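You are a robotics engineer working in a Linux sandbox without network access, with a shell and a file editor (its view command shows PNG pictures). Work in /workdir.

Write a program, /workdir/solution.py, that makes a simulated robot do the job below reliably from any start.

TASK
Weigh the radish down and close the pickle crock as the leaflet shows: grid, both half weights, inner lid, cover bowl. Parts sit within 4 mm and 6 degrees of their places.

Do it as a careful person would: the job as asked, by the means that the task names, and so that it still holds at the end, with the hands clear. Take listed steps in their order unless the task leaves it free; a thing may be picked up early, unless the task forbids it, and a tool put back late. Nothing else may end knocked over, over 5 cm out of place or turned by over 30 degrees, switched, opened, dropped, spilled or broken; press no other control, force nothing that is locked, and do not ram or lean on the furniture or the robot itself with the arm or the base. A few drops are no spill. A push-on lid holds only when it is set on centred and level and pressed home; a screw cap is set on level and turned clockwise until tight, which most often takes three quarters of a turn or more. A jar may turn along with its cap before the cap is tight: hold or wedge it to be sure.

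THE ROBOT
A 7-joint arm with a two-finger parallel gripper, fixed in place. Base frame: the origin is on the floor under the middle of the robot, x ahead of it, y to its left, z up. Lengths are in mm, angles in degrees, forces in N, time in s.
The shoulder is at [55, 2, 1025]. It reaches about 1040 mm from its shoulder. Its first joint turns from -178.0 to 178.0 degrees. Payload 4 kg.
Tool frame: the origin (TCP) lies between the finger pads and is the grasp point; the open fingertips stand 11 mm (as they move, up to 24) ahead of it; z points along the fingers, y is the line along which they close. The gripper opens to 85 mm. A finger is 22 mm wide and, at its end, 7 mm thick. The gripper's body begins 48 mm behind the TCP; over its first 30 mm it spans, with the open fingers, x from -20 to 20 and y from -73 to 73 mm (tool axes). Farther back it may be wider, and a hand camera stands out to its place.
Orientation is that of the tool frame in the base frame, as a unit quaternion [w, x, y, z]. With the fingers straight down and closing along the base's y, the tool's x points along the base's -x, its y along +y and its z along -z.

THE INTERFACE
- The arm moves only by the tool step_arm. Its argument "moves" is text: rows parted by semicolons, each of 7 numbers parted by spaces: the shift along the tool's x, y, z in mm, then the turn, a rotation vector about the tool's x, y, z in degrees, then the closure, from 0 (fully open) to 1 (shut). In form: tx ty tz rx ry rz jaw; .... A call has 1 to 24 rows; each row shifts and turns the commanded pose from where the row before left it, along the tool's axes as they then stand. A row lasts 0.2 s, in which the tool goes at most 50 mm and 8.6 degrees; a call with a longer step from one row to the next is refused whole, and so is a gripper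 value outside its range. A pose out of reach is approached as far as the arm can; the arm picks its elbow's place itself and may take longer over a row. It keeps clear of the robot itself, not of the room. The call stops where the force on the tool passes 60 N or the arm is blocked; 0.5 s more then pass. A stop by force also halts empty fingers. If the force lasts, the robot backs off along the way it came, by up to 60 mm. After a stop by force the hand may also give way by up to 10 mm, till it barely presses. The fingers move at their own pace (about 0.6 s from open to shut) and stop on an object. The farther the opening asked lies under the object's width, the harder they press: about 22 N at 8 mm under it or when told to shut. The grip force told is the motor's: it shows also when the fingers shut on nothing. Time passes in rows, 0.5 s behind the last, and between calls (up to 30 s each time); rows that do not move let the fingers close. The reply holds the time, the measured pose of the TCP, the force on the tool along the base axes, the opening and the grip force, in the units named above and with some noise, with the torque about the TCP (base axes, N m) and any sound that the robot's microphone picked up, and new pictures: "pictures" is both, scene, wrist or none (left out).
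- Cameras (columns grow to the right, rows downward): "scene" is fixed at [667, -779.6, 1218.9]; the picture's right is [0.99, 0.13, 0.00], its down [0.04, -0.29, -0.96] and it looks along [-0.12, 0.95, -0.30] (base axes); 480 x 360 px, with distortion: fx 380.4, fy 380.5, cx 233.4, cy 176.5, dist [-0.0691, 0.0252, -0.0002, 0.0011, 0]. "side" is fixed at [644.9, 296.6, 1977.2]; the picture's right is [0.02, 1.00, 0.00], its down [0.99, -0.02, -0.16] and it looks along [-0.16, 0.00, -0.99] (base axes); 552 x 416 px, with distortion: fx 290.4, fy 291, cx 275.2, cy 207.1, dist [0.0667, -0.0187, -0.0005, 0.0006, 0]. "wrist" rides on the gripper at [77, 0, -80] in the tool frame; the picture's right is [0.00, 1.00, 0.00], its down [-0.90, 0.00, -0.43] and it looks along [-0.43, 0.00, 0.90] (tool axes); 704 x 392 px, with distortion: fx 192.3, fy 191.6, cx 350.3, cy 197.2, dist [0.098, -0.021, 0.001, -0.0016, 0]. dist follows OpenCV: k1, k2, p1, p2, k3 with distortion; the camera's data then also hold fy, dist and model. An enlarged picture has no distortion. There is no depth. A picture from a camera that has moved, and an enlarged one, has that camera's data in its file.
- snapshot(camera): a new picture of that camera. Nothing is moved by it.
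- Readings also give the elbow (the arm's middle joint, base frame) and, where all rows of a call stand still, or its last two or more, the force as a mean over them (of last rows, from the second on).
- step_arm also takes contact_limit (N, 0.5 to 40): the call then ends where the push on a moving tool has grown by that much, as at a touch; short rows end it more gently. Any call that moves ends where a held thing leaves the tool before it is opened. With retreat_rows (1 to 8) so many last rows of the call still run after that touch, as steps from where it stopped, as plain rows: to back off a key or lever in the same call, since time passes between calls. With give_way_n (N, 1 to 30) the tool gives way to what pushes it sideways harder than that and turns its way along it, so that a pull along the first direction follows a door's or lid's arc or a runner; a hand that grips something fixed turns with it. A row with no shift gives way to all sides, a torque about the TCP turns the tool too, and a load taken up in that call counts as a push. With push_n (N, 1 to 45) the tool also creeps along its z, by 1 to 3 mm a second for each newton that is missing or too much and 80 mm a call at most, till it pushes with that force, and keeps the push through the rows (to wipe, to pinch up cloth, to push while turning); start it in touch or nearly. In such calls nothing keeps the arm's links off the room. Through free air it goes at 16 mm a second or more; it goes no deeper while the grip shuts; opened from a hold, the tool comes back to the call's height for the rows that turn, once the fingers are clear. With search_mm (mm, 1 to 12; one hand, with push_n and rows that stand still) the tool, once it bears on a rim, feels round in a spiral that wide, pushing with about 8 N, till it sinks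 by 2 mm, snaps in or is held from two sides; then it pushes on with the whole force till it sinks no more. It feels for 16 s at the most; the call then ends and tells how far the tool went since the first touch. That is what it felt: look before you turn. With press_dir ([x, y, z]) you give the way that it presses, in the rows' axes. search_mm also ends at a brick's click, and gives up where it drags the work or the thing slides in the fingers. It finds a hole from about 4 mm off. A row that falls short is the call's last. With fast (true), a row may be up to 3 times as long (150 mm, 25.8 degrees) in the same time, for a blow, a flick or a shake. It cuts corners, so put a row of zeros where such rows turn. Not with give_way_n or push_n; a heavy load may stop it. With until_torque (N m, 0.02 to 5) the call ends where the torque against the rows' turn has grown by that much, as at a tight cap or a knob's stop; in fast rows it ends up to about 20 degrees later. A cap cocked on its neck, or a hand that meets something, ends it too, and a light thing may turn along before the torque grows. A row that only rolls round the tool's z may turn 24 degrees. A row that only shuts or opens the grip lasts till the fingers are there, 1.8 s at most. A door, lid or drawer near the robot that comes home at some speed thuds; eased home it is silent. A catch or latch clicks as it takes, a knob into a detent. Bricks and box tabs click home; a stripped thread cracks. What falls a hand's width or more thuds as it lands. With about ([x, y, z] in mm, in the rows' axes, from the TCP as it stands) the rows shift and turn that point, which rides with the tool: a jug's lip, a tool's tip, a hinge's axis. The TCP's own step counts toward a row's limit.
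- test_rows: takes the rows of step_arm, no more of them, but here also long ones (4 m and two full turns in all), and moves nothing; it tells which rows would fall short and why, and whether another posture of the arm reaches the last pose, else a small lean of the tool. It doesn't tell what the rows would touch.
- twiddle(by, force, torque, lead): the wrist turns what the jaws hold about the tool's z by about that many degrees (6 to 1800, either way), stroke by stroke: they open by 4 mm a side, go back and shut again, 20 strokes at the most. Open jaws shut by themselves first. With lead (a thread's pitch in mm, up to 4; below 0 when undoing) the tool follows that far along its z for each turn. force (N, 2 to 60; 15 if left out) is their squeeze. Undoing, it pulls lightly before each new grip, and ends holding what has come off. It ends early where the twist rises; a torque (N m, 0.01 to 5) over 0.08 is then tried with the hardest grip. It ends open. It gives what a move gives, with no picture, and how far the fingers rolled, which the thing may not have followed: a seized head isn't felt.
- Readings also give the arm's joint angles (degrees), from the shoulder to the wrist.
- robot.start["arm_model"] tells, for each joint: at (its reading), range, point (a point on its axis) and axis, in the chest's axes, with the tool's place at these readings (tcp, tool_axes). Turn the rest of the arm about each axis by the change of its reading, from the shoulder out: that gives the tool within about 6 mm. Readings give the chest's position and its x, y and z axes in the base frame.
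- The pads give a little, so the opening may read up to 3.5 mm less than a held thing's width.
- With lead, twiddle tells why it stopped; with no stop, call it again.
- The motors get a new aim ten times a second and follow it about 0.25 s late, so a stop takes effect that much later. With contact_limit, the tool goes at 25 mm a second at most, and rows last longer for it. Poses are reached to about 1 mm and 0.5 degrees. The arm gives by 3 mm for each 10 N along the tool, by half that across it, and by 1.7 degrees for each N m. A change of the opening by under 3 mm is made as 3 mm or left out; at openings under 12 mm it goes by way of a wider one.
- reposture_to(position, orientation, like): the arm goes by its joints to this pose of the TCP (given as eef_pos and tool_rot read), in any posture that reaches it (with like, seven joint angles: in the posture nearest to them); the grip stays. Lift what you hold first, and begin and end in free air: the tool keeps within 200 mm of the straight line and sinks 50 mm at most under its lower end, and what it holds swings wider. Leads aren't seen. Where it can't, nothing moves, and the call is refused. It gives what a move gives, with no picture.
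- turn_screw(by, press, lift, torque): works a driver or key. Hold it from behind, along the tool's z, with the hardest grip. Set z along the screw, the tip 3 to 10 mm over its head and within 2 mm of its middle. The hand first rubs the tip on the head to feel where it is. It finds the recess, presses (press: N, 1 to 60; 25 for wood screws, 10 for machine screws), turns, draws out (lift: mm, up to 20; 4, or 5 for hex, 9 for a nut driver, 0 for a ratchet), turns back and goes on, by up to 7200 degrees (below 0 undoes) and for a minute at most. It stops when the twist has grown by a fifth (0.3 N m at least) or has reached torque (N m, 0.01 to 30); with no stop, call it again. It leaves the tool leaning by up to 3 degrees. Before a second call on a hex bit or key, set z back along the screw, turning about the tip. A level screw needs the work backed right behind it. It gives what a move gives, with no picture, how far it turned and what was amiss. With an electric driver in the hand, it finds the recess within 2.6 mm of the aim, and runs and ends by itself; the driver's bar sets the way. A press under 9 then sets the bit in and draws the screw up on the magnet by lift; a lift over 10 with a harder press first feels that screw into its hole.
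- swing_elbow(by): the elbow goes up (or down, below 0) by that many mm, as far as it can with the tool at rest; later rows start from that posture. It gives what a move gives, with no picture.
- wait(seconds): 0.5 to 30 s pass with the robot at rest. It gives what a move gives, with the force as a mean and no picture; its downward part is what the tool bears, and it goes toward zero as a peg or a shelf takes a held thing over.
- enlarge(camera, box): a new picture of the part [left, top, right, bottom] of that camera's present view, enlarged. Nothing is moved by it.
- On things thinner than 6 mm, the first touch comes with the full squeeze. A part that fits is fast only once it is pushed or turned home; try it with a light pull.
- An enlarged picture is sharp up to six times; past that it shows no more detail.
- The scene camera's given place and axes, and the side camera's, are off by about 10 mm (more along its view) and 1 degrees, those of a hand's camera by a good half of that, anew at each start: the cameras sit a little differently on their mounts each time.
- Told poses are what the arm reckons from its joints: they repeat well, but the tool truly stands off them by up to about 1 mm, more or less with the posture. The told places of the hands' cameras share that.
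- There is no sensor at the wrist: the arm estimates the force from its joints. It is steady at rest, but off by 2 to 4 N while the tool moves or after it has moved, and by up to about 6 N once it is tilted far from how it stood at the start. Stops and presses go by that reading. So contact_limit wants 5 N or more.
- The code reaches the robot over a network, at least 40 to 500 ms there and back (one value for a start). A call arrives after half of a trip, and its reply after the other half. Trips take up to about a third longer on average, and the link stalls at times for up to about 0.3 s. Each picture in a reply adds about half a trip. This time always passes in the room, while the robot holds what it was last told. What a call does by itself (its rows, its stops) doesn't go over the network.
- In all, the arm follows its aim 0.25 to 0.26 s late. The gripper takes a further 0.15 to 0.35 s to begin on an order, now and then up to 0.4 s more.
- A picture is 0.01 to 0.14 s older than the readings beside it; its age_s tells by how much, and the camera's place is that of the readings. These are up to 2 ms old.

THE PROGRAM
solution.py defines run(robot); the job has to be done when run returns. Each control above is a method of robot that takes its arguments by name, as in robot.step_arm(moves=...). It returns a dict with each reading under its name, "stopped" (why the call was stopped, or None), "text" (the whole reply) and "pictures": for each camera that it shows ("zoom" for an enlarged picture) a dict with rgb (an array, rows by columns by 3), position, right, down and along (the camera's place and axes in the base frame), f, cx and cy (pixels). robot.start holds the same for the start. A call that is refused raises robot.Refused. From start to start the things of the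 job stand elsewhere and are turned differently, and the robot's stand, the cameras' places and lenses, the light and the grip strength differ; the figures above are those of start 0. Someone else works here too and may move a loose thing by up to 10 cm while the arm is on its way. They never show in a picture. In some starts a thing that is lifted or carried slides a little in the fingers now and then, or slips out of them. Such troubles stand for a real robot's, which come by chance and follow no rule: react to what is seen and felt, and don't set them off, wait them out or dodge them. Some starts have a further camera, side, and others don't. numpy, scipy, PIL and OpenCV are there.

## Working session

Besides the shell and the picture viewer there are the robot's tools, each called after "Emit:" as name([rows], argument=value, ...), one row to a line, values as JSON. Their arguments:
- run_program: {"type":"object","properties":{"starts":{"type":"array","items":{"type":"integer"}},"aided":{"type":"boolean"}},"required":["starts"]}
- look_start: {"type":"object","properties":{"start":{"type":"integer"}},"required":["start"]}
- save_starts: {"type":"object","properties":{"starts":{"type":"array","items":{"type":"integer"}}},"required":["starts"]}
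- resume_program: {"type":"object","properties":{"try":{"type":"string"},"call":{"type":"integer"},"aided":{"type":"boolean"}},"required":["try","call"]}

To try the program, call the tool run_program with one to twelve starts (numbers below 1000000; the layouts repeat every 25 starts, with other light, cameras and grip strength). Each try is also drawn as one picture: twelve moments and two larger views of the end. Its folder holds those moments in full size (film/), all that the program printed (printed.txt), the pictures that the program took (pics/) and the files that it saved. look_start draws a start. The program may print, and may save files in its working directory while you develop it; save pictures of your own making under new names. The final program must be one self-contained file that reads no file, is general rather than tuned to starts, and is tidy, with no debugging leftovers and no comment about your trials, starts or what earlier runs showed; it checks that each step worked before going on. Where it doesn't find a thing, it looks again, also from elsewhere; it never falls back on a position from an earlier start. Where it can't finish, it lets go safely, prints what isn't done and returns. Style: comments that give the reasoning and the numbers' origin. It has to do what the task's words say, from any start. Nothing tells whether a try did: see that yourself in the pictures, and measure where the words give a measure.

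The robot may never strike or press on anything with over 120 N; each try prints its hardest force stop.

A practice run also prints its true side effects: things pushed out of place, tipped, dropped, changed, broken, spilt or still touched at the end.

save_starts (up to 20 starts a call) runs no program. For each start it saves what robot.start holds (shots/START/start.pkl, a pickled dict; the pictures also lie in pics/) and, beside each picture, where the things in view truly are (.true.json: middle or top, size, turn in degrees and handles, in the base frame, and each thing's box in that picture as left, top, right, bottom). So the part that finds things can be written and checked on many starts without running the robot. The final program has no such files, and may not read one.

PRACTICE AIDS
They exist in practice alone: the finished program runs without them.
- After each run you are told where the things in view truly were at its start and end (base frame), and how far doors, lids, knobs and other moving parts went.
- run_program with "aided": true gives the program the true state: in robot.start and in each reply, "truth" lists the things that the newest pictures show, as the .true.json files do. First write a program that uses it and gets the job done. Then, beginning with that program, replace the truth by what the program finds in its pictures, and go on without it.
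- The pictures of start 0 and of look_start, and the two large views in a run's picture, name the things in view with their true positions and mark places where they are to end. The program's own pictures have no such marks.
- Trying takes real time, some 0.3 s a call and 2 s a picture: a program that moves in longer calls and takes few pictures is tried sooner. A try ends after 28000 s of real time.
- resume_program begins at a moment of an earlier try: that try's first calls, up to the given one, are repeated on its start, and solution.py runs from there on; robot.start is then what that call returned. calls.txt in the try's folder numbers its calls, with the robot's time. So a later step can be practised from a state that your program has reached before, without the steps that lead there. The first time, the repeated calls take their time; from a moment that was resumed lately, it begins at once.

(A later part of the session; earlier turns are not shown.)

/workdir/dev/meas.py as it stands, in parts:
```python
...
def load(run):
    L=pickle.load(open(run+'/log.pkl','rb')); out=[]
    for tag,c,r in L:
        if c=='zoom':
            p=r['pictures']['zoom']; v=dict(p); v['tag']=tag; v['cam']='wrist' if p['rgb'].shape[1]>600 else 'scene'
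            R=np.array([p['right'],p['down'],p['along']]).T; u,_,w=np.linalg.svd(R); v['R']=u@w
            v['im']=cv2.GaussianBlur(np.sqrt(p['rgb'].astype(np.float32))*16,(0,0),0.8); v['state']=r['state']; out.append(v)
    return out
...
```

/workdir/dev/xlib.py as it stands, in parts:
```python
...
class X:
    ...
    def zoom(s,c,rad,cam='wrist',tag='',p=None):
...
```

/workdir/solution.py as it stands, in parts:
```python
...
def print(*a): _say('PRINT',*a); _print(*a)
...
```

```bash
cd /workdir; cat src/e_arm.py; cat dev/hook.py
```

```text
# ---------------------------------------------------------------------------
# The arm
# ---------------------------------------------------------------------------

class Arm:
    """Turns poses in the base frame into rows, and knows what the arm can reach."""

    def __init__(self, robot):
        self.robot = robot
        self.reading = robot.start
        self.aim = self.tool                    # the commanded pose, which rows start from
        self.asked_opening = 85.0
        model = robot.start["arm_model"]
        joints = np.array(model["point"], float)
        self.shoulder = np.array(robot.start["chest position"]) + [*joints[0, :2], joints[1, 2]]
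        self.upper_arm = norm(joints[3] - joints[1])
        self.forearm = norm(joints[5] - joints[3])
        self.hand = norm(np.array(model["tcp"]) - joints[5])
        self.reach = self.upper_arm + self.forearm + self.hand / 2      # level, with the hand leaning by 30 degrees

    @property
    def tool(self):
        w, x, y, z = self.reading["tool_rot"]
        return pose(self.reading["eef_pos"], Rotation.from_quat([x, y, z, w]).as_rotvec(degrees=True))

    @property
    def opening(self):
        return self.reading["grip_width"]

    def wrist(self, tool):
        return tool[:3, 3] - self.hand * tool[:3, 2]

    def azimuth(self, place):
        return bearing(place - self.shoulder)

    @staticmethod
    def split(tool):
        """A tool pose as a yaw with the fingers straight down, then a lean about its own axes."""
        axis = unit(np.cross(-UP, tool[:3, 2])) * tilt_of(tool)
        down = pose(turn=-axis) @ tool
        return yaw_of(down), axis @ down[:3, :3]

    def roll(self, tool):
        """About what the last joint reads in this pose: 0 with the camera outermost."""
        return wrap(self.split(tool)[0] - self.azimuth(self.wrist(tool)))

    def reaches(self, tool):
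        """Whether the pose lies well inside the joints' ranges, with the elbow up."""
        span = self.wrist(tool) - self.shoulder
        d, a, b = norm(span), self.upper_arm, self.forearm
        # 15 mm short of full stretch the elbow is still bent by 23 degrees; at 255 mm it is 2 off
        # its other stop. The last joint ends at 178 degrees, and a swivelled elbow takes up to 15.
        if not 255 < d < a + b - 15 or abs(self.roll(tool)) > 162:
            return False
        along = span / d
        foot = (a * a - b * b + d * d) / (2 * d)
        elbow = foot * along + np.sqrt(a * a - foot * foot) * unit(UP - along * along[2])
        bend = np.degrees(np.arccos(np.clip((span - elbow) @ tool[:3, 2] / b, -1, 1)))
        return bend < 111                       # the sixth joint ends at 117 degrees

    def path(self, start, goal, step=45.0):
        """Poses along the straight line to the goal, eased in and out. A held thing stays level."""
        (yaw, lean), (_, end_lean) = self.split(start), self.split(goal)
        # Turn the way that keeps the last joint between its stops, even if it is the longer one.
        swing = wrap(self.azimuth(self.wrist(goal)) - self.azimuth(self.wrist(start)))
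        turn = self.roll(goal) - self.roll(start) + swing
        shift = goal[:3, 3] - start[:3, 3]
        size = max(norm(shift) / step, (abs(turn) + norm(end_lean - lean)) / 8.2)       # 8.6 degrees a row
        speeds = np.r_[0.3, 0.7, np.ones(int(size) - 1), 0.7, 0.3] if size > 2 else np.ones(int(size) + 1)
        return [fingers_down(start[:3, 3] + s * shift, yaw + s * turn) @ pose(turn=lean + s * (end_lean - lean))
                for s in np.cumsum(speeds) / speeds.sum()]

    def send(self, poses, **options):
        """One call through these poses. Returns why the arm did not get there, or None."""
        closure = 1 - self.asked_opening / 85
        steps = [inv(a) @ b for a, b in zip([self.aim, *poses], poses)]
        rows = [" ".join(f"{v:.3f}" for v in (*s[:3, 3], *turn_of(s), closure)) for s in steps]
        self.reading = self.robot.step_arm(moves=";".join(rows), **options)
        miss = inv(poses[-1]) @ self.tool
        if self.reading["stopped"] or norm(miss[:3, 3]) > 5 or norm(turn_of(miss)) > 2.5:
            self.aim = self.tool
            return self.reading["stopped"] or "the arm fell short"
        # Each move lands about 0.4 mm off, anew each time, so only a part of a miss is lasting.
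        self.aim = poses[-1] @ pose(0.3 * miss[:3, 3], 0.3 * turn_of(miss))
        return None

    def move(self, *goals, step=45.0, **options):
        """Go through the goals in turn. Returns why the arm stopped on the way, or None."""
        poses = [p for a, b in zip([self.aim, *goals], goals) for p in self.path(a, b, step)]
        for batch in np.array_split(poses, (len(poses) + 23) // 24):
            stopped = self.send(batch, **options)
            if stopped:
                return stopped
        return None

    def reposture(self, goal):
        """Go to a pose in free air by the joints, ending with the elbow up."""
        x, y, z, w = Rotation.from_matrix(goal[:3, :3]).as_quat().tolist()
        like = np.array([self.azimuth(self.wrist(goal)), 10, 0, 95, 0, 70, self.roll(goal)])
        try:
            self.reading = self.robot.reposture_to(position=goal[:3, 3].tolist(), orientation=[w, x, y, z],
                                                   like=like.tolist())
        except self.robot.Refused as refusal:
            return str(refusal)
        self.aim = self.tool
        return self.reading["stopped"]

    def travel(self, goal):
        """Go through free air; if the rows run a joint into its stop, finish by the joints."""
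        stopped = self.move(goal)
        if stopped and not self.reading["stopped"]:
            stopped = self.reposture(goal)
        if stopped:
            raise Trouble(f"stopped on the way ({stopped})")

    def set_opening(self, width):
        """Open or shut the fingers; a row that does only this lasts till they are there."""
        self.asked_opening = width
        self.send([self.aim] * 2)




# ===== development logging (not part of the final program)
import pickle as _pk, time as _tm
_LOG=[]; _TR=[None]; _T0=_tm.process_time()
def _say(*a):
    open('dev.txt','a').write(' '.join(str(x) for x in a)+'\n')
np.set_printoptions(suppress=True,linewidth=200,legacy='1.25')
def _p(m): return f"{m[:3,3].round(1)} yaw {yaw_of(m):.1f} tilt {tilt_of(m):.1f}"
_fit=View.fit
def _fit2(self,shape,place,ranges,others=(),pivot=None):
    t=_tm.process_time(); P,s=_fit(self,shape,place,ranges,others,pivot); n=len(_LOG)
    pv=place if pivot is None else pivot; d=inv(pv)@P@inv(place)@pv
    e=self.shown_edges(shape,P,others); tr=''
    if self.truth_ and shape.name!='fingers':
        c=apply(P,[[0,27.5*(shape is WEIGHT),{GRID:14,WEIGHT:16,LID:15,BOWL:44,CROCK:84,SUNK_GRID:14}[shape]]])[0]
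        T=[t for t in (self.truth_['things'] if isinstance(self.truth_,dict) else self.truth_) if shape.name in t['name']]
        if T:
            T=min(T,key=lambda t:norm(c-t['centre'])); tr=f"ERR {(c-T['centre']).round(1)} dyaw {wrap(yaw_of(P)-T['yaw'],shape.period or 1e-9):.1f} ttilt {T.get('tilt')}"
    _say(f'  fit{n}',shape.name,_p(P),'share %.2f'%s,len(e),'moved',d[:3,3].round(1),turn_of(d).round(1),'%.1fs'%(_tm.process_time()-t),tr)
    im=(255*(self.rgb[...,::-1]/255.)**.7).astype(np.uint8).copy()
    if len(e):
        for q in self.outline(e,P)[0]: cv2.circle(im,tuple(int(v) for v in np.round(q*16)),10,(0,255,0),-1,cv2.LINE_AA,4)
    cv2.putText(im,f'{n} {shape.name} {s:.2f}',(4,16),0,.55,(0,255,255),1); cv2.imwrite(f'fit{n:03d}.jpg',im)
    _LOG.append(dict(rgb=self.rgb.astype(np.uint8),focal=self.focal,centre=self.centre,lens=self.lens,tool=self.tool,eye=self.eye,opening=self.opening_,shape=shape.name,place=place,ranges=ranges,others=[(a.name,b) for a,b in others],pivot=pivot,result=P,share=s,truth=self.truth_))
    return P,s
View.fit=_fit2
_vi=View.__init__
def _vi2(self,picture,tool,mount,opening): _vi(self,picture,tool,mount,opening); self.opening_=opening; self.truth_=_TR[0]
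View.__init__=_vi2
_send=Arm.send
def _send2(self,poses,**o):
    s=_send(self,poses,**o); r=self.reading
    _say('   t',r['t'],len(poses),'to',poses[-1][:3,3].round(1),'got',r['eef_pos'],'F',r['ft_force'],'w',r['grip_width'],'J',np.round(r['joint angles']).astype(int),o.get('contact_limit',''),s or '')
    return s
Arm.send=_send2
def _wrap(owner,name,show):
    f=getattr(owner,name) if owner else globals()[name]
    def g(*a,**k):
        r=f(*a,**k); _say(name,show(a,r)); return r
    setattr(owner,name,g) if owner else globals().__setitem__(name,g)
_wrap(None,'likeness',lambda a,r:'%s %.2f'%(a[1].name,r))
_wrap(None,'table_bearing',lambda a,r:r)
_wrap(Arm,'reposture',lambda a,r:r)
_wrap(Eyes,'inspect',lambda a,r:(a[1].name,a[2][:3,3].round(),None if r is None else _p(r)))
_wrap(Job,'plan',lambda a,r:(a[1].name,None) if r is None else (a[1].name,'grip yaw %.0f pitch %.0f'%(Arm.split(r[0])[0],Arm.split(r[0])[1][1]),'seat',_p(r[1])))
_wrap(Job,'is_seated',lambda a,r:(a[1].name,_p(inv(a[0].crock)@a[2]),'off seat',_p(inv(a[0].seat_near(a[1],a[2]))@a[2]),r))
_print=print
def print(*a): _say('PRINT',*a); _print(*a)
_run=run
class _R:
    def __init__(s,r): s.r=r; s.start=r.start; s.Refused=r.Refused
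    def __getattr__(s,n):
        def f(**k):
            x=getattr(s.r,n)(**k)
            if x.get('pictures'): _TR[0]=x.get('truth')
            if x.get('sound') or 'thud' in x.get('text',''): _say('   SOUND',x.get('sound'),[l for l in x['text'].split('\n') if 'thud' in l])
            return x
        return f
def run(robot):
    try: _run(_R(robot))
    finally: _pk.dump(_LOG,open('fits.pkl','wb')); _say('cpu',_tm.process_time()-_T0)
_lk=likeness
def likeness(view,shape,place):
    r=_lk(view,shape,place); _LOG.append(dict(kind='wide',rgb=view.rgb.astype(np.uint8),focal=view.focal,centre=view.centre,lens=view.lens,tool=view.tool,eye=view.eye,opening=view.opening_,shape=shape.name,place=place)); return r

# forced drops for starts 9MPPxx: M = 0 over the seat at carrying height, 1 some way short of it; PP = bit mask of parts
import os as _os, re as _re
_m=_re.search(r'start(\d+)',_os.getcwd()); _S=int(_m.group(1)) if _m else 0
if 900000<=_S<930000:
    _rng=np.random.default_rng(_S); _done=set(); _ins=Job.insert
    def _ins2(self,shape,held,seat):
        k=len(self.placed); arm=self.arm
        if k not in _done and (_S//100%100)>>k&1:
            _done.add(k); goal=at_height(seat,self.eyes.table+CARRY)@inv(held); mode=_S//10000%10
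            d=[_rng.uniform(0,3),_rng.uniform(5,40),_rng.uniform(40,130)][mode]
            goal=shifted(goal,d*unit((arm.tool[:3,3]-goal[:3,3])*[1,1,0])); arm.travel(goal); arm.set_opening(shape.width+25)
            arm.robot.wait(seconds=1.5); r=arm.robot.snapshot(camera='wrist'); T=r.get('truth'); T=T['things'] if isinstance(T,dict) else T or []
            print('DROP',shape.name,round(d),[(np.round(apply(inv(self.crock),t['centre'])).tolist(),t['tilt']) for t in T if shape.name in t['name']])
            raise Trouble('forced')
        return _ins(self,shape,held,seat)
    Job.insert=_ins2

if 930000<=_S<940000:      # force the regrasp once for each part in the mask
    _done=set(); _pl=Job.plan
    def _pl2(self,shape,place,seats):
        k=len(self.placed)
        if k not in _done and (_S//100%100)>>k&1: _done.add(k); print('FORCE PARK',shape.name); return None
        return _pl(self,shape,place,seats)
    Job.plan=_pl2
if 940000<=_S<950000:      # make the crock's known place stale
    _done=set(); _ca=Job.carry; _rng=np.random.default_rng(_S)
    def _ca2(self,shape,place):
        k=len(self.placed)
        if k not in _done and (_S//100%100)>>k&1:
            _done.add(k); print('STALE CROCK',shape.name); self.crock=shifted(self.crock,_rng.uniform(40,100)*heading(_rng.uniform(0,360)))
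        return _ca(self,shape,place)
    Job.carry=_ca2
```

```bash
cd /workdir; cat src/f_job.py
```

```text
# ---------------------------------------------------------------------------
# Looking
# ---------------------------------------------------------------------------

LOOK_HEIGHT = 300.0     # of the TCP over the table: the tips clear the leaflet, the tallest thing on it
FOUND = 0.5             # a fit counts if it finds this share of a thing's edges; chance gives 0.3


class Eyes:
    """Moves the wrist camera about and measures things in its pictures."""

    def __init__(self, robot, arm):
        self.robot, self.arm = robot, arm
        self.told_mounts = []
        self.mount = None                       # the camera's true pose on the tool
        self.lens = self.view(robot.start["pictures"]["wrist"])
        self.surveyed = []                      # wide views to search for things
        self.visited = []                       # (shape, place) that these views show but are used up
        self.table = None                       # its height

    def view(self, picture):
        # The camera's told pose is finer than the tool's reading, so the tool's is taken from it.
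        axes = Rotation.from_matrix(np.array([picture["right"], picture["down"], picture["along"]]).T)
        told = pose(picture["position"], axes.as_rotvec(degrees=True))
        mount = inv(self.arm.tool) @ told
        self.told_mounts.append([mount[:3, 3], turn_of(mount)])
        mount = pose(*np.median(self.told_mounts, axis=0))
        if self.mount is None:
            self.mount = mount
        return View(picture, told @ inv(mount), self.mount, self.arm.opening)

    def wide(self):
        return self.view(self.robot.snapshot(camera="wrist")["pictures"]["wrist"])

    def enlarged(self, points):
        """An enlarged picture that holds these points."""
        pixels = self.lens.pixels(apply(inv(self.arm.tool @ self.mount), points))
        low = np.clip(pixels.min(0), 0, self.lens.size - 40)
        high = np.clip(pixels.max(0), low + 40, self.lens.size)
        reply = self.robot.enlarge(camera="wrist", box=[int(v) for v in (*low, *high)])
        return self.view(reply["pictures"]["zoom"])

    def close_up(self, *things):
        """An enlarged picture of these (shape, place), with 12 mm to spare all round."""
        spare = lattice(*[(-12, 12)] * 2, [0])[:, None]
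        return self.enlarged(np.vstack([(apply(place, shape.edges[:, :3]) + spare).reshape(-1, 3)
                                        for shape, place in things]))

    def calibrate(self):
        """Find the camera's true place on the hand from where the open fingers appear.

        It is told to about 6 mm across its view, twice that along it, and 0.6 degrees.
        """
        for ranges in ((16, 16, 36, 0, 0, 0), (1.5, 1.5, 2, 1.2, 1.2, 1.2)):
            view = self.enlarged(apply(self.arm.tool, lattice((-20, 25), (-62, 62), (-32, 20))))
            seen, share = view.fit(view.fingers, view.tool, ranges, pivot=view.eye)
            if share < 0.4:
                return False
            self.mount = inv(seen) @ view.eye
        return share > 0.6

    def station(self, azimuth, distance):
        """A pose round the shoulder in which the camera, set 25 degrees askew, looks straight down."""
        # 105 mm over the shoulder is about as high as the hand starts, well over all on the table.
        return fingers_down(self.arm.shoulder + distance * heading(azimuth) + 105 * UP, azimuth, 25)

    def survey(self, stations):
        """Take wide views from these (azimuth, distance), beginning at the nearer end."""
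        arm, self.surveyed, self.visited = self.arm, [], []
        calibrated = self.table is not None
        if abs(stations[-1][0] - arm.azimuth(arm.tool[:3, 3])) < abs(stations[0][0] - arm.azimuth(arm.tool[:3, 3])):
            stations = stations[::-1]
        for azimuth, distance in stations:
            goal = self.station(azimuth, distance)
            if self.surveyed or arm.reposture(goal):
                arm.travel(goal)
            calibrated = calibrated or self.calibrate()
            self.surveyed.append(self.wide())
        if not calibrated:
            raise Trouble("the fingers do not show as they should in the wrist camera")

    def look_down_on(self, shape, place):
        """Bring the camera over a thing, leaning the hand as little as its reach allows."""
        target = place[:3, 3] + shape.level * UP
        for pitch in sorted(range(-20, 46, 5), key=abs):
            tool = fingers_down(target, self.arm.azimuth(target), pitch)
            tool = shifted(tool, -48 * tool[:3, 0])             # between the camera's axis and the tool's
            tool = shifted(tool, (place[2, 3] + LOOK_HEIGHT - tool[2, 3]) * tool[:3, 2] / tool[2, 2])
            if self.arm.reaches(tool):
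                self.arm.travel(tool)
                return self.wide()
        raise Trouble(f"the {shape.name} is out of reach")

    def inspect(self, shape, near, others):
        """The exact place of a thing on the table at or about a place, or None."""
        for _ in range(4):
            view = self.look_down_on(shape, near)
            # It may have been moved by 100 mm since it was seen.
            seen = [p for score, p in spot(view, shape, near[2, 3]) if score > 0.25 and gap(p, near) < 130]
            if not seen:
                return None
            place = seen[0]
            if gap(place, near) < 45:
                ranges = (12, 12, 20 * (shape is CROCK), 0, 0, 15 * bool(shape.period))
                place, share = self.close_up((shape, place)).fit(shape, place, ranges, others)
                # The crock's size in the picture gives the table's height; repeat till that stands.
                if abs(place[2, 3] - near[2, 3]) < 2:
                    return place if share > FOUND else None
            near = place
        return None

    def sightings(self, shape, tables):
        """The places in the survey that are worth a closer look, best first."""
        seen = [s for view in self.surveyed for table in tables for s in spot(view, shape, table)]
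        for score, place in sorted(seen, key=lambda s: -s[0]):
            new = all(s is not shape or gap(p, place) > 50 for s, p in self.visited)
            if score > 0.3 and new and norm((place[:3, 3] - self.arm.shoulder)[:2]) < self.arm.reach:
                self.visited.append((shape, place))
                yield place

    def find(self, shape, others=(), hints=()):
        """Find a thing on the table: about the hinted places, in the views at hand, then in ever more new ones."""
        for near in hints:
            place = self.inspect(shape, at_height(near, self.table), others)
            if place is not None:
                return place
        for stations in (None, [(-40, 440), (10, 440), (60, 440)],
                         [(-75, 480), (-45, 620), (-15, 330), (15, 620), (45, 330), (75, 620), (105, 480)]):
            if stations:
                self.survey(stations)
            elif hints:
                continue
            # Till the crock has given the table's height, its apparent size has to.
            tables = [self.table] if self.table else self.arm.shoulder[2] - np.arange(180, 400, 15)
            for near in itertools.islice(self.sightings(shape, tables), 3):
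                place = self.inspect(shape, near, others)
                if place is not None:
                    self.table = self.table or place[2, 3]
                    return place
        raise Trouble(f"the {shape.name} is nowhere to be seen")


# ---------------------------------------------------------------------------
# The job
# ---------------------------------------------------------------------------

CARRY = NECK_Z + 35     # a carried part's underside over the table; it may slide down a little
HOVER = NECK_Z + 14     # the same while it is lined up with the crock
PITCHES = range(-27, 46, 3)     # any farther back, the camera would come down on the table


def grip_on(shape, yaw, pitch, shift):
    """The tool's pose in a part's frame. A pitch turns the pads about a point 8 mm up the handle."""
    middle = np.array(shape.handle) + [shift, 0, 8]
    # The tips' corners are rounded, but one of them dips with the pitch; keep it as high.
    dip = 7 * np.sin(np.radians(abs(pitch))) - 8 * (1 - np.cos(np.radians(pitch)))
    return fingers_down(middle + dip * UP, yaw, pitch) @ pose((0, 0, 8 - fingertip(shape.width)))


class Job:
    def __init__(self, robot):
        self.arm = Arm(robot)
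        self.eyes = Eyes(robot, self.arm)
        self.crock = None       # its place, with x along the table
        self.placed = []        # (shape, its place in the crock's frame)
        self.taken = None       # (shape, the hand's way up from where it can go back) while a part is held
        self.free_spot = None   # where the grid lay, so that there is room on the table

    def prepare(self):
        crock = self.eyes.find(CROCK)
        self.crock = upright(crock[:3, 3], table_bearing(self.eyes.surveyed, self.eyes.table))

    def stack(self):
        """The crock and what is in it, as (shape, place)."""
        return [(CROCK, self.crock), *((shape, self.crock @ place) for shape, place in self.placed)]

    # ----- Planning

    def seats(self, shape):
        """Where the next part may go."""
        if shape is not WEIGHT:
            # The leaflet shows the grid's bar along the table; the round parts may have any turn.
            return [self.crock @ upright(shape.seat * UP, yaw) for yaw in range(0, 360, shape.period or 30)]
        grid, seats = self.placed[0][1], []
        for yaw in (yaw_of(grid), yaw_of(grid) + 180):
            outward = heading(yaw + 90)
            # Half way between touching the bar, wherever the grid lies, and touching the neck.
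            shift = (grid[:3, 3] @ outward + BAR[1] - WEIGHT_FLAT + NECK_BORE - WEIGHT_RADIUS) / 2
            if all(place[:3, 1] @ outward < 0 for _, place in self.placed[1:]):
                seats.append(self.crock @ upright(shift * outward + shape.seat * UP, yaw))
        return seats

    def seat_near(self, shape, place):
        """The seat that is turned most like this place."""
        return min(self.seats(shape), key=lambda seat: abs(wrap(yaw_of(seat) - yaw_of(place))))

    def room(self, tool, points):
        """How far the hand stays from the grid's bar and from the crock, taken as a plain ring."""
        p = apply(inv(self.crock) @ tool, points)
        room = np.max([NECK_BORE - radius_of(p), radius_of(p) - RIM_RADIUS - 1, p[:, 2] - NECK_Z], axis=0)
        if self.placed:
            bar = np.abs(apply(inv(self.placed[0][1]), p)) - BAR
            room = np.minimum(room, bar.max(1) + 1)         # the loose grid may give way by 1 mm
        return room.min()

    def way_out(self, shape, place, tool):
        """The hand's poses from a grip up to carrying height."""
        # A part that lies nearly under the crock's rim is lifted a little away from it.
        apart = gap(place, self.crock)
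        aside = max(0, RIM_RADIUS + shape.radius + 12 - apart) * (apart > RIM_RADIUS)
        aside = aside * heading(bearing(place[:3, 3] - self.crock[:3, 3]))
        rise = self.eyes.table + CARRY - place[2, 3]
        lifted, top = (shifted(tool, z * UP + aside) for z in (min(rise, 100), rise))
        # The arm reaches less far up there: once over the other parts, it may draw in.
        inward = -heading(self.arm.azimuth(top[:3, 3]))
        tops = (shifted(top, d * inward) for d in (0, 15, 30, 45, -15, -30))
        return [tool, lifted, next((t for t in tops if self.arm.reaches(t)), top)]

    def plan(self, shape, place, seats):
        """The best (grip, seat) that serves both to take the part and to set it down, or None."""
        arm, options = self.arm, []
        taking, leaving = (hand_points(w) for w in (self.take_opening(shape, place), shape.width + 8))
        for yaw, pitch, shift in lattice(shape.grip_yaws, PITCHES, shape.grip_shifts):
            grip = grip_on(shape, yaw, pitch, shift)
            room = self.room(place @ grip, taking)
            if room < 1.5 or not arm.reaches(place @ grip):
                continue
            # In degrees of pitch: a tight fit costs most, then a wound-up wrist.
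            cost = abs(pitch) + abs(shift) / 2 + max(0, 15 - room) + (arm.roll(place @ grip) / 70) ** 2
            if shape is WEIGHT:                 # from over its flat side the camera sees the bar too
                cost += 2 * heading(yaw)[1] + 0.1 * abs(wrap(yaw - 90, 180))
            for seat in seats:
                options.append((cost + (arm.roll(seat @ grip) / 70) ** 2, grip, seat))
        for _, grip, seat in sorted(options, key=lambda option: option[0]):
            way = self.way_out(shape, place, place @ grip)
            over = at_height(seat, self.eyes.table + CARRY) @ grip
            if (self.room(seat @ grip, leaving) > 1.5 and all(map(arm.reaches, [*way, over, seat @ grip]))
                    and all(map(arm.reaches, arm.path(way[-1], over)))):
                return grip, seat
        return None

    def take_opening(self, shape, place):
        """10 mm to spare on each side of the handle, or 4 inside the crock."""
        return shape.width + (20 if gap(place, self.crock) > RIM_RADIUS else 8)

    # ----- Handling

    def check_held(self, shape):
        # The pads give, so the opening may read 3.5 mm under the handle's width.
        if not -4 < self.arm.opening - shape.width < 3:
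            raise Trouble(f"the fingers read {self.arm.opening:.0f} mm, so they do not hold its handle")

    def take(self, shape, place, grip):
        """Grip the part and lift it. Returns its pose in the tool frame."""
        arm = self.arm
        _, lifted, top = self.way_out(shape, place, place @ grip)
        arm.asked_opening = self.take_opening(shape, place)
        arm.travel(top)
        # Down by touch, in case something has been moved; a last look with the tips 25 mm over the handle.
        if arm.move(lifted, shifted(place @ grip, 45 * UP), step=20, contact_limit=12):
            raise Trouble("the hand met something on its way down")
        ranges = (5, 5, 0, 0, 0, 5 * bool(shape.period))
        place, share = self.eyes.close_up((shape, place)).fit(shape, place, ranges, self.stack())
        if share < FOUND:
            raise Trouble("it is no longer where it was")
        way = self.way_out(shape, place, place @ grip)
        arm.move(shifted(way[0], 30 * UP))
        arm.move(way[0], step=5, contact_limit=8)
        if arm.tool[2, 3] > way[0][2, 3] + 6:
            raise Trouble("the fingers did not get down beside its handle")
        self.taken = shape, way
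        arm.set_opening(0)
        self.check_held(shape)
        held = inv(arm.tool) @ place
        held[1, 3] -= apply(held, shape.handle)[1]          # the pads have centred the handle
        stopped = arm.move(shifted(arm.aim, 10 * UP), *way[1:], step=25)
        self.check_held(shape)
        if stopped and arm.tool[2, 3] < way[2][2, 3] - 10:
            raise Trouble(f"stopped while lifting it ({stopped})")
        return held

    def line_up(self, shape, held, seat):
        """Hold the part right over its seat, measuring it and the crock in the same picture."""
        arm = self.arm
        for _ in range(5):
            view = self.eyes.close_up((shape, arm.tool @ held), (CROCK, self.crock))
            # Between the pads it can slide down and turn about its handle, but it stays level.
            place, ranges = view.tool @ held, (2.5, 0, 16, 0, 0, 15 * bool(shape.period))
            pivot = upright(apply(place, shape.handle), arm.split(view.tool)[0])
            place, share = view.fit(shape, place, ranges, pivot=pivot)
            if share < FOUND:
                raise Trouble("it does not show between the fingers as it should")
            held = inv(view.tool) @ place
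            if not self.measure_crock(view, [(shape, place)]):
                raise Trouble("the crock is no longer where it was")
            seat = self.seat_near(shape, seat)
            # A weight passes the neck's lip 4 mm towards the bar, where it has room to spare.
            hover = at_height(seat @ pose((0, -4 * (shape is WEIGHT), 0)), self.eyes.table + HOVER)
            lined_up = gap(place, hover) < 2 and norm(turn_of(inv(hover) @ place)) < 2 and place[2, 3] < hover[2, 3] + 6
            arm.travel(hover @ inv(held))
            self.check_held(shape)
            if lined_up:
                return held, seat
        raise Trouble("it would not line up with the crock")

    def insert(self, shape, held, seat):
        """Carry the part over, lower it by touch, and let go once it bears at its seat's height."""
        arm = self.arm
        for _ in range(4):
            arm.travel(at_height(seat, self.eyes.table + CARRY) @ inv(held))
            self.check_held(shape)
            held, seat = self.line_up(shape, held, seat)
            seated = seat @ inv(held)
            way = [shifted(seated, 8 * UP)]
            if shape is WEIGHT:                 # it steps out just over the bar, which stands 23 mm high
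                way[:0] = at_height(arm.aim, seated[2, 3] + 34), shifted(seated, 29 * UP)
            # The last stretch goes at 15 mm/s, as a stop takes 0.25 s to take effect.
            touched = (arm.move(*way, step=10, contact_limit=8)
                       or arm.move(shifted(seated, -8 * UP), step=3, contact_limit=6))
            self.check_held(shape)
            if touched and arm.tool[2, 3] < seated[2, 3] + 3.5:
                self.taken = None
                arm.set_opening(shape.width + 8)
                return
            print(f"The {shape.name} stopped {arm.tool[2, 3] - seated[2, 3]:.0f} mm over its seat.")
            arm.travel(at_height(arm.aim @ held, self.eyes.table + CARRY) @ inv(held))
        raise Trouble("it would not go down into its seat")

    def carry(self, shape, place):
        """Take the part to its seat, or else to where it can be had better. True if it was seated."""
        seats = self.seats(shape)
        if shape is GRID and gap(place, self.crock) > RIM_RADIUS:
            self.free_spot = place[:3, 3]
        if plan := self.plan(shape, place, seats):
            self.insert(shape, self.take(shape, place, plan[0]), plan[1])
            return True
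        # No grip that reaches it here fits into the crock too, so it is put down turned and taken anew.
        spots = [upright(self.free_spot, yaw) for yaw in range(0, 360, 45)]
        plan = self.plan(shape, place, [spot for spot in spots if self.plan(shape, spot, seats)])
        if not plan:
            raise Trouble("the arm finds no way to grip it there")
        grip, spot = plan
        self.take(shape, place, grip)
        self.taken = shape, self.way_out(shape, spot, spot @ grip)
        return False

    def rise(self):
        """Go straight up, drawing in as far as the arm needs, till the hand clears the crock."""
        arm = self.arm
        if arm.aim[2, 3] < self.eyes.table + LOOK_HEIGHT - 5:
            top = at_height(arm.aim, self.eyes.table + LOOK_HEIGHT)
            tops = (shifted(top, -d * heading(arm.azimuth(top[:3, 3]))) for d in range(0, 90, 10))
            first = at_height(arm.aim, min(arm.aim[2, 3] + 90, top[2, 3]))
            arm.move(first, next((t for t in tops if arm.reaches(t)), top), step=25)

    def clear_hand(self):
        """Put back what the fingers still hold, open them and take the hand up."""
        arm = self.arm
        if self.taken:
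            (shape, way), self.taken = self.taken, None
            arm.set_opening(0)                  # if the part has just slipped out, they are still closing
            if arm.opening > 3 and norm(arm.tool[:3, 3] - way[0][:3, 3]) > 5:
                arm.move(at_height(arm.aim, max(arm.aim[2, 3], way[2][2, 3] + 10)), shifted(way[2], 10 * UP))
                arm.move(way[1], shifted(way[0], -5 * UP), step=10, contact_limit=8)
            arm.set_opening(min(85, max(arm.opening, shape.width) + 8))
        if self.eyes.table:
            self.rise()

    def withdraw(self):
        """Take the hand well away from the closed crock."""
        self.arm.move(self.eyes.station(self.arm.azimuth(self.crock[:3, 3]), 350))

    # ----- Checking

    def measure_crock(self, view, others=()):
        """Bring the crock's place up to date. False if it is not about where it was."""
        crock, share = view.fit(CROCK, self.crock, (6, 6, 0, 0, 0, 0), [*self.stack()[1:], *others])
        if share > FOUND:
            self.crock = crock
        return share > FOUND

    def look_in_crock(self, shape):
        """Where the part lies in the crock, or None if it is not there."""
        eyes = self.eyes
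        wide, view = eyes.look_down_on(CROCK, self.crock), eyes.close_up((CROCK, self.crock))
        if not self.measure_crock(view):
            self.crock = upright(eyes.find(CROCK, hints=[self.crock])[:3, 3], yaw_of(self.crock))
            wide, view = eyes.look_down_on(CROCK, self.crock), eyes.close_up((CROCK, self.crock))
        seats, ranges = self.seats(shape), (7, 7, 2, 0, 0, 8 * bool(shape.period))
        if shape is GRID:
            # It may have fallen in with any turn. Bare radish strips can mimic 0.45 of its edges.
            guesses = [seats[0] @ pose(turn=yaw * UP) for yaw in range(0, 180, 15)]
            model, least = SUNK_GRID, 0.6
        else:
            # The other parts' edges are much like those under them, so their colour has to agree too.
            seats = seats if shape is WEIGHT else seats[:1]
            guesses = [s for s in seats if likeness(wide, shape, s) > (0.68 if shape is LID else 0.35)]
            model, least = shape, FOUND
        fits = (view.fit(model, guess, ranges, self.stack()) for guess in guesses)
        place = next((at_height(place, seats[0][2, 3]) for place, share in fits if share > least), None)
        if shape is WEIGHT and place is not None:           # it may have nudged the grid
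            others = [*self.stack()[::2], (shape, place)]
            grid, share = view.fit(SUNK_GRID, self.stack()[1][1], (3, 3, 0, 0, 0, 3), others)
            if share > FOUND:
                self.placed[0] = GRID, inv(self.crock) @ grid
        return place

    def is_seated(self, shape, place):
        """Within the task's 4 mm and 6 degrees, less what the camera may be off."""
        seat = self.seat_near(shape, place)
        turned = abs(wrap(yaw_of(place) - yaw_of(seat))) * bool(shape.period)
        return gap(place, seat) < 3 and turned < 4.5

    def put(self, shape):
        """Get one part into its place, from wherever it is after each try."""
        place, hints = None, []
        for _ in range(7):
            try:
                if place is None:
                    place = self.eyes.find(shape, self.stack(), hints)
                lowered = self.carry(shape, place)
            except Trouble as trouble:
                lowered = False
                print(f"Trouble with the {shape.name}: {trouble}.")
            self.clear_hand()
            # If it is not in the crock, it is most likely under the hand or about where it lay.
            hints = [] if place is None else [self.arm.tool, place]
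            place = self.look_in_crock(shape)
            # Only touch tells that it is fully down, so a part that fell into its seat is set in again.
            if lowered and place is not None and self.is_seated(shape, place):
                self.placed.append((shape, inv(self.crock) @ place))
                return
        raise Trouble(f"the {shape.name} could not be seated")


def run(robot):
    job, parts = Job(robot), [GRID, WEIGHT, WEIGHT, LID, BOWL]
    try:
        job.prepare()
        for shape in parts:
            job.put(shape)
        job.withdraw()
        print("The radish is weighed down and the crock is closed.")
    except (Trouble, robot.Refused) as trouble:
        job.clear_hand()
        missing = ", ".join(shape.name for shape in parts[len(job.placed):])
        print(f"Not done, as {trouble}. Not in place: {missing}.")
```

```bash
cd /workdir; ls start0/pics pics tmp | head -80; ls runs | tail -30; cat dev/st.py
```

```text
pics:

start0/pics:
000_scene.json
000_scene.png
000_side.json
000_side.png
000_wrist.json
000_wrist.png

tmp:
a.txt
b.txt
err.pkl
err2.pkl
g.txt
m.png
m2.jpg
m2.png
ov_scene0.jpg
ov_scene1.jpg
ov_scene2.jpg
ov_wrist0.jpg
ov_wrist1.jpg
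ov_wrist2.jpg
par.pkl
par2.pkl
rows.npy
022_start3009
022_start3010
022_start3011
023_start3005
024_start3012
024_start3013
024_start3014
024_start3015
024_start3016
024_start3017
024_start3018
024_start3019
024_start3020
024_start3021
024_start3022
024_start3023
025_start903101
025_start903102
025_start903103
026_start910211
026_start911606
026_start912405
026_start912504
026_start920210
026_start921609
026_start922408
026_start922507
027_start930722
027_start933116
027_start943103
# statistics from dev.txt files: slides, slips, troubles
import sys,glob,re,os,collections
N=0; C=collections.Counter()
for d in sorted(sum((glob.glob('/workdir/runs/'+p) for p in sys.argv[1:]),[])):
    if not os.path.exists(d+'/dev.txt'): continue
    N+=1; L=open(d+'/dev.txt').read().split('\n'); out=[]; z0=None; part=''
    for i,l in enumerate(L):
        if l.startswith('plan'): part=l.split("'")[1].split()[-1]; C['take']+=1; z0=None; nf=0
        m=re.search(r'got \[([-\d.]+), ([-\d.]+), ([-\d.]+)\].* w ([\d.]+)',l)
        if m:
            x,y,z,w=map(float,m.groups())
            if z0 is None and re.search(r' 2 to ',l) and ' 8 ' in L[i-1][-120:]+' ': z0=(x,y,z)
            if 'left the tool' in l and z0: out.append(f'SLIP {part} dz{z-z0[2]:.0f} dxy{((x-z0[0])**2+(y-z0[1])**2)**.5:.0f} w{w:.0f}'); C['slip']+=1
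        m=re.search(r'fit\d+ (grid|half weight|inner lid|cover bowl) \[ *([-\d.]+) +([-\d.]+) +([-\d.]+) *\].*share ([\d.]+) \d+ moved \[ *([-\d.]+) +([-\d.]+) +([-\d.]+) *\] \[ *([-\d.]+) +([-\d.]+) +([-\d.]+) *\]',l)
        if m and float(m.group(4))>910:
            dz,dy=float(m.group(8)),float(m.group(11))
            if abs(dz)>2.5 or abs(dy)>2: out.append(f'slide{nf} {part} {dz:.0f}mm {dy:.0f}d'); C['slide']+=1
            nf+=1
        if l.startswith('PRINT') and 'fingers read' not in l and 'radish' not in l: out.append(l[6:70].replace('Trouble with the','T')); 
    if not any('radish is' in l for l in L): out.append('NOT DONE')
    print(os.path.basename(d),' | '.join(out))
print(N,dict(C))
```

View /workdir/start0/pics/000_scene.png

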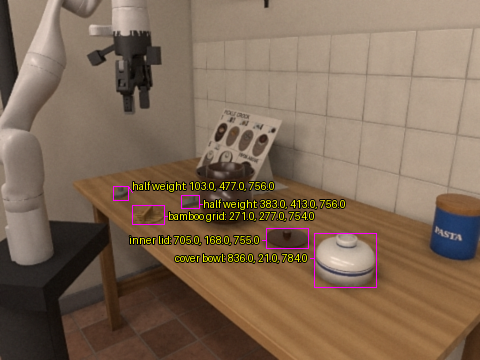

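```bash
cd /workdir; ls runs | head -20; ls runs/001*/ runs/001*/pics | head -60; ls runs/024_start3023 runs/024_start3023/film; ls dev
```

```text
002_start1
004_start7
005_start7
006_start12
007_start12
008_start12
008_start20
008_start3
008_start8
009_start1000
009_start1001
009_start1002
009_start1003
009_start1004
009_start1005
009_start1006
009_start1007
009_start1008
009_start1009
009_start1010
runs/024_start3023:
calls.txt
dev.txt
film
film.png
fit000.jpg
fit001.jpg
fit002.jpg
fit003.jpg
fit004.jpg
fit005.jpg
fit006.jpg
fit007.jpg
fit008.jpg
fit009.jpg
fit010.jpg
fit011.jpg
fit012.jpg
fit013.jpg
fit016.jpg
fit017.jpg
fit018.jpg
fit019.jpg
fit020.jpg
fit021.jpg
fit022.jpg
fit025.jpg
fit026.jpg
fit027.jpg
fit028.jpg
fit029.jpg
fit030.jpg
fit031.jpg
fit032.jpg
fit033.jpg
fit035.jpg
fit036.jpg
fit037.jpg
fit038.jpg
fit039.jpg
fit040.jpg
fit041.jpg
fit042.jpg
fit043.jpg
fit045.jpg
fit046.jpg
fit047.jpg
fit048.jpg
fit049.jpg
fit050.jpg
fit051.jpg
fit052.jpg
fit054.jpg
fits.pkl
pics
printed.txt
solution.py

runs/024_start3023/film:
00_0s.png
01_22s.png
02_36s.png
03_55s.png
04_81s.png
05_100s.png
06_112s.png
07_137s.png
08_166s.png
09_197s.png
10_222s.png
11_259s.png
c1.py
c2.py
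c3.py
c4.py
c5.py
c6.py
col.py
d0.py
d1.py
d2.py
d3.py
e1.py
e10.py
e11.py
e12.py
e13.py
e2.py
e3.py
e4.py
e5.py
e6.py
e7.py
e8.py
e9.py
hook.py
load.py
m1.py
m2.py
meas.py
p1.py
p2.py
st.py
v.py
xlib.pyls: cannot access 'runs/001*/': No such file or directory
ls: cannot access 'runs/001*/pics': No such file or directory
```

```bash
cd /workdir; ls runs/002_start1 runs/002_start1/pics runs/004_start7/pics | head -80; cat runs/002_start1/calls.txt | head -30; cat runs/024_start3023/calls.txt | tail -3
```

```text
runs/002_start1:
pics

runs/002_start1/pics:
000_scene.json
000_scene.png
000_side.json
000_side.png
000_wrist.json
000_wrist.png

runs/004_start7/pics:
000_scene.json
000_scene.png
000_side.json
000_side.png
000_wrist.json
000_wrist.png
001_zoom.json
001_zoom.png
002_zoom.json
002_zoom.png
003_zoom.json
003_zoom.png
004_zoom.json
004_zoom.png
005_zoom.json
005_zoom.png
006_zoom.json
006_zoom.png
007_zoom.json
007_zoom.png
008_zoom.json
008_zoom.png
009_zoom.json
009_zoom.png
137 256.3 s snapshot
138 256.6 s enlarge
139 259.0 s step_armcat: runs/002_start1/calls.txt: No such file or directory
```

```bash
cd /workdir; python3 - <<'E'
import cv2,glob,numpy as np
fs=sorted(glob.glob('runs/004_start7/pics/*zoom.png'))[:9]
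ims=[cv2.resize(cv2.imread(f),(400,300)) for f in fs]
while len(ims)%3: ims.append(np.zeros_like(ims[0]))
cv2.imwrite('tmp/m.png',np.vstack([np.hstack(ims[i:i+3]) for i in range(0,len(ims),3)]))
E
```

```text
(no output)
```

View /workdir/tmp/m.png

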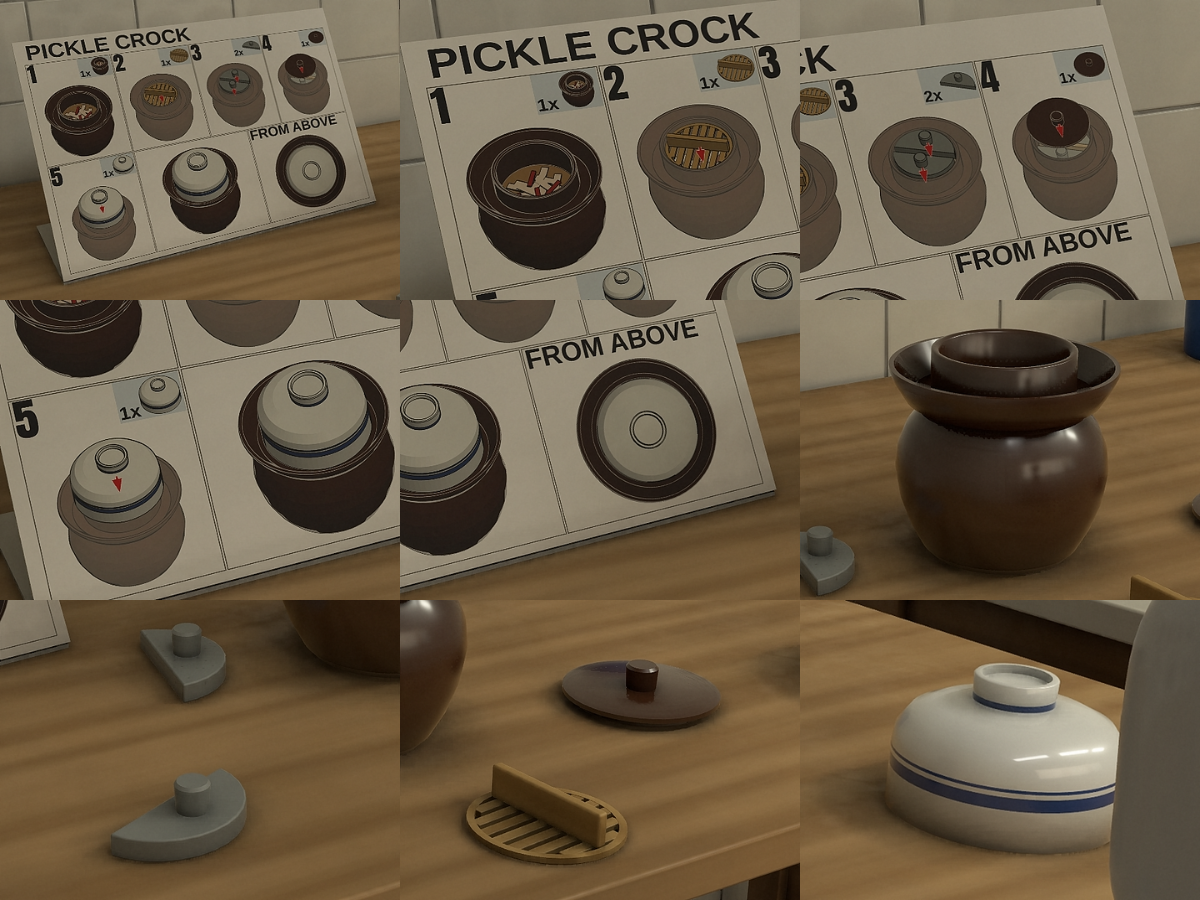

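```bash
cd /workdir; python3 - <<'E'
import json,glob
for s in range(0,25,2):
    f=sorted(glob.glob(f'shots/{s}/pics/*side.true.json')+glob.glob(f'shots/{s}/pics/*scene.true.json'))[0]
    T=json.load(open(f)); T=T['things'] if isinstance(T,dict) else T
    print(s,[(t['name'],t.get('yaw')) for t in T if 'weight' not in t['name'] and 'radish' not in t['name']])
print(json.load(open(f)))
E
awk 'length>110{print FILENAME": "FNR": "length}' src/*.py; python3 -m pyflakes solution.py 2>&1 | head
```

```text
0 [('bamboo grid', 91.0), ('inner lid', -124.0), ('cover bowl', 167.0)]
2 [('bamboo grid', -25.0), ('inner lid', -171.0), ('cover bowl', 97.0)]
4 [('bamboo grid', -77.0), ('inner lid', 60.0), ('cover bowl', 93.0), ('pickle crock', -90.0)]
6 [('bamboo grid', 96.0), ('inner lid', -80.0), ('cover bowl', 68.0), ('pickle crock', -90.0)]
8 [('bamboo grid', -102.0), ('inner lid', 58.0), ('cover bowl', -97.0), ('pickle crock', -90.0)]
10 [('bamboo grid', 83.0), ('inner lid', -21.0), ('cover bowl', 122.0), ('pickle crock', -45.0)]
12 [('bamboo grid', 96.0), ('inner lid', -37.0), ('cover bowl', -73.0), ('pickle crock', -90.0)]
14 [('bamboo grid', -6.0), ('inner lid', -9.0), ('cover bowl', 19.0)]
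16 [('bamboo grid', -134.0), ('inner lid', 25.0), ('cover bowl', -139.0)]
18 [('bamboo grid', 177.0), ('inner lid', -8.0), ('cover bowl', -96.0), ('pickle crock', -45.0)]
20 [('bamboo grid', -161.0), ('inner lid', -72.0), ('cover bowl', -113.0), ('pickle crock', -45.0), ('leaflet', -36.0)]
22 [('bamboo grid', -70.0), ('inner lid', -43.0), ('cover bowl', 119.0), ('pickle crock', -45.0)]
24 [('bamboo grid', -142.0), ('inner lid', -40.0), ('cover bowl', 173.0)]
{'time_s': 0.0, 'things': [{'name': 'bamboo grid', 'centre': [318.0, 432.0, 754.0], 'size': [101.0, 101.0, 28.0], 'yaw': -142.0, 'tilt': 0, 'foot_top_z': [740.0, 768.0], 'box': [177, 171, 210, 188]}, {'name': 'half weight', 'centre': [242.0, 628.0, 756.0], 'size': [100.0, 45.0, 32.0], 'yaw': 11.0, 'tilt': 0, 'foot_top_z': [740.0, 772.0], 'box': [178, 147, 205, 159]}, {'name': 'half weight', 'centre': [129.0, 493.0, 756.0], 'size': [100.0, 45.0, 32.0], 'yaw': -30.0, 'tilt': 0, 'foot_top_z': [740.0, 772.0], 'box': [134, 157, 155, 173]}, {'name': 'inner lid', 'centre': [695.0, 312.0, 755.0], 'size': [116.0, 116.0, 30.0], 'yaw': -40.0, 'tilt': 0, 'foot_top_z': [740.0, 770.0], 'box': [291, 204, 335, 227]}, {'name': 'cover bowl', 'centre': [753.0, 20.0, 784.0], 'size': [134.0, 134.0, 88.0], 'yaw': 173.0, 'tilt': 0, 'foot_top_z': [740.0, 828.0], 'box': [295, 251, 366, 318]}]}
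src/b_shapes.py: 124: 112
src/c_view.py: 138: 111
src/c_view.py: 163: 113
src/c_view.py: 171: 111
src/d_find.py: 27: 111
src/e_arm.py: 19: 116
src/e_arm.py: 70: 112
src/f_job.py: 71: 116
src/f_job.py: 122: 115
src/f_job.py: 299: 120
python3.13: No module named pyflakes
```

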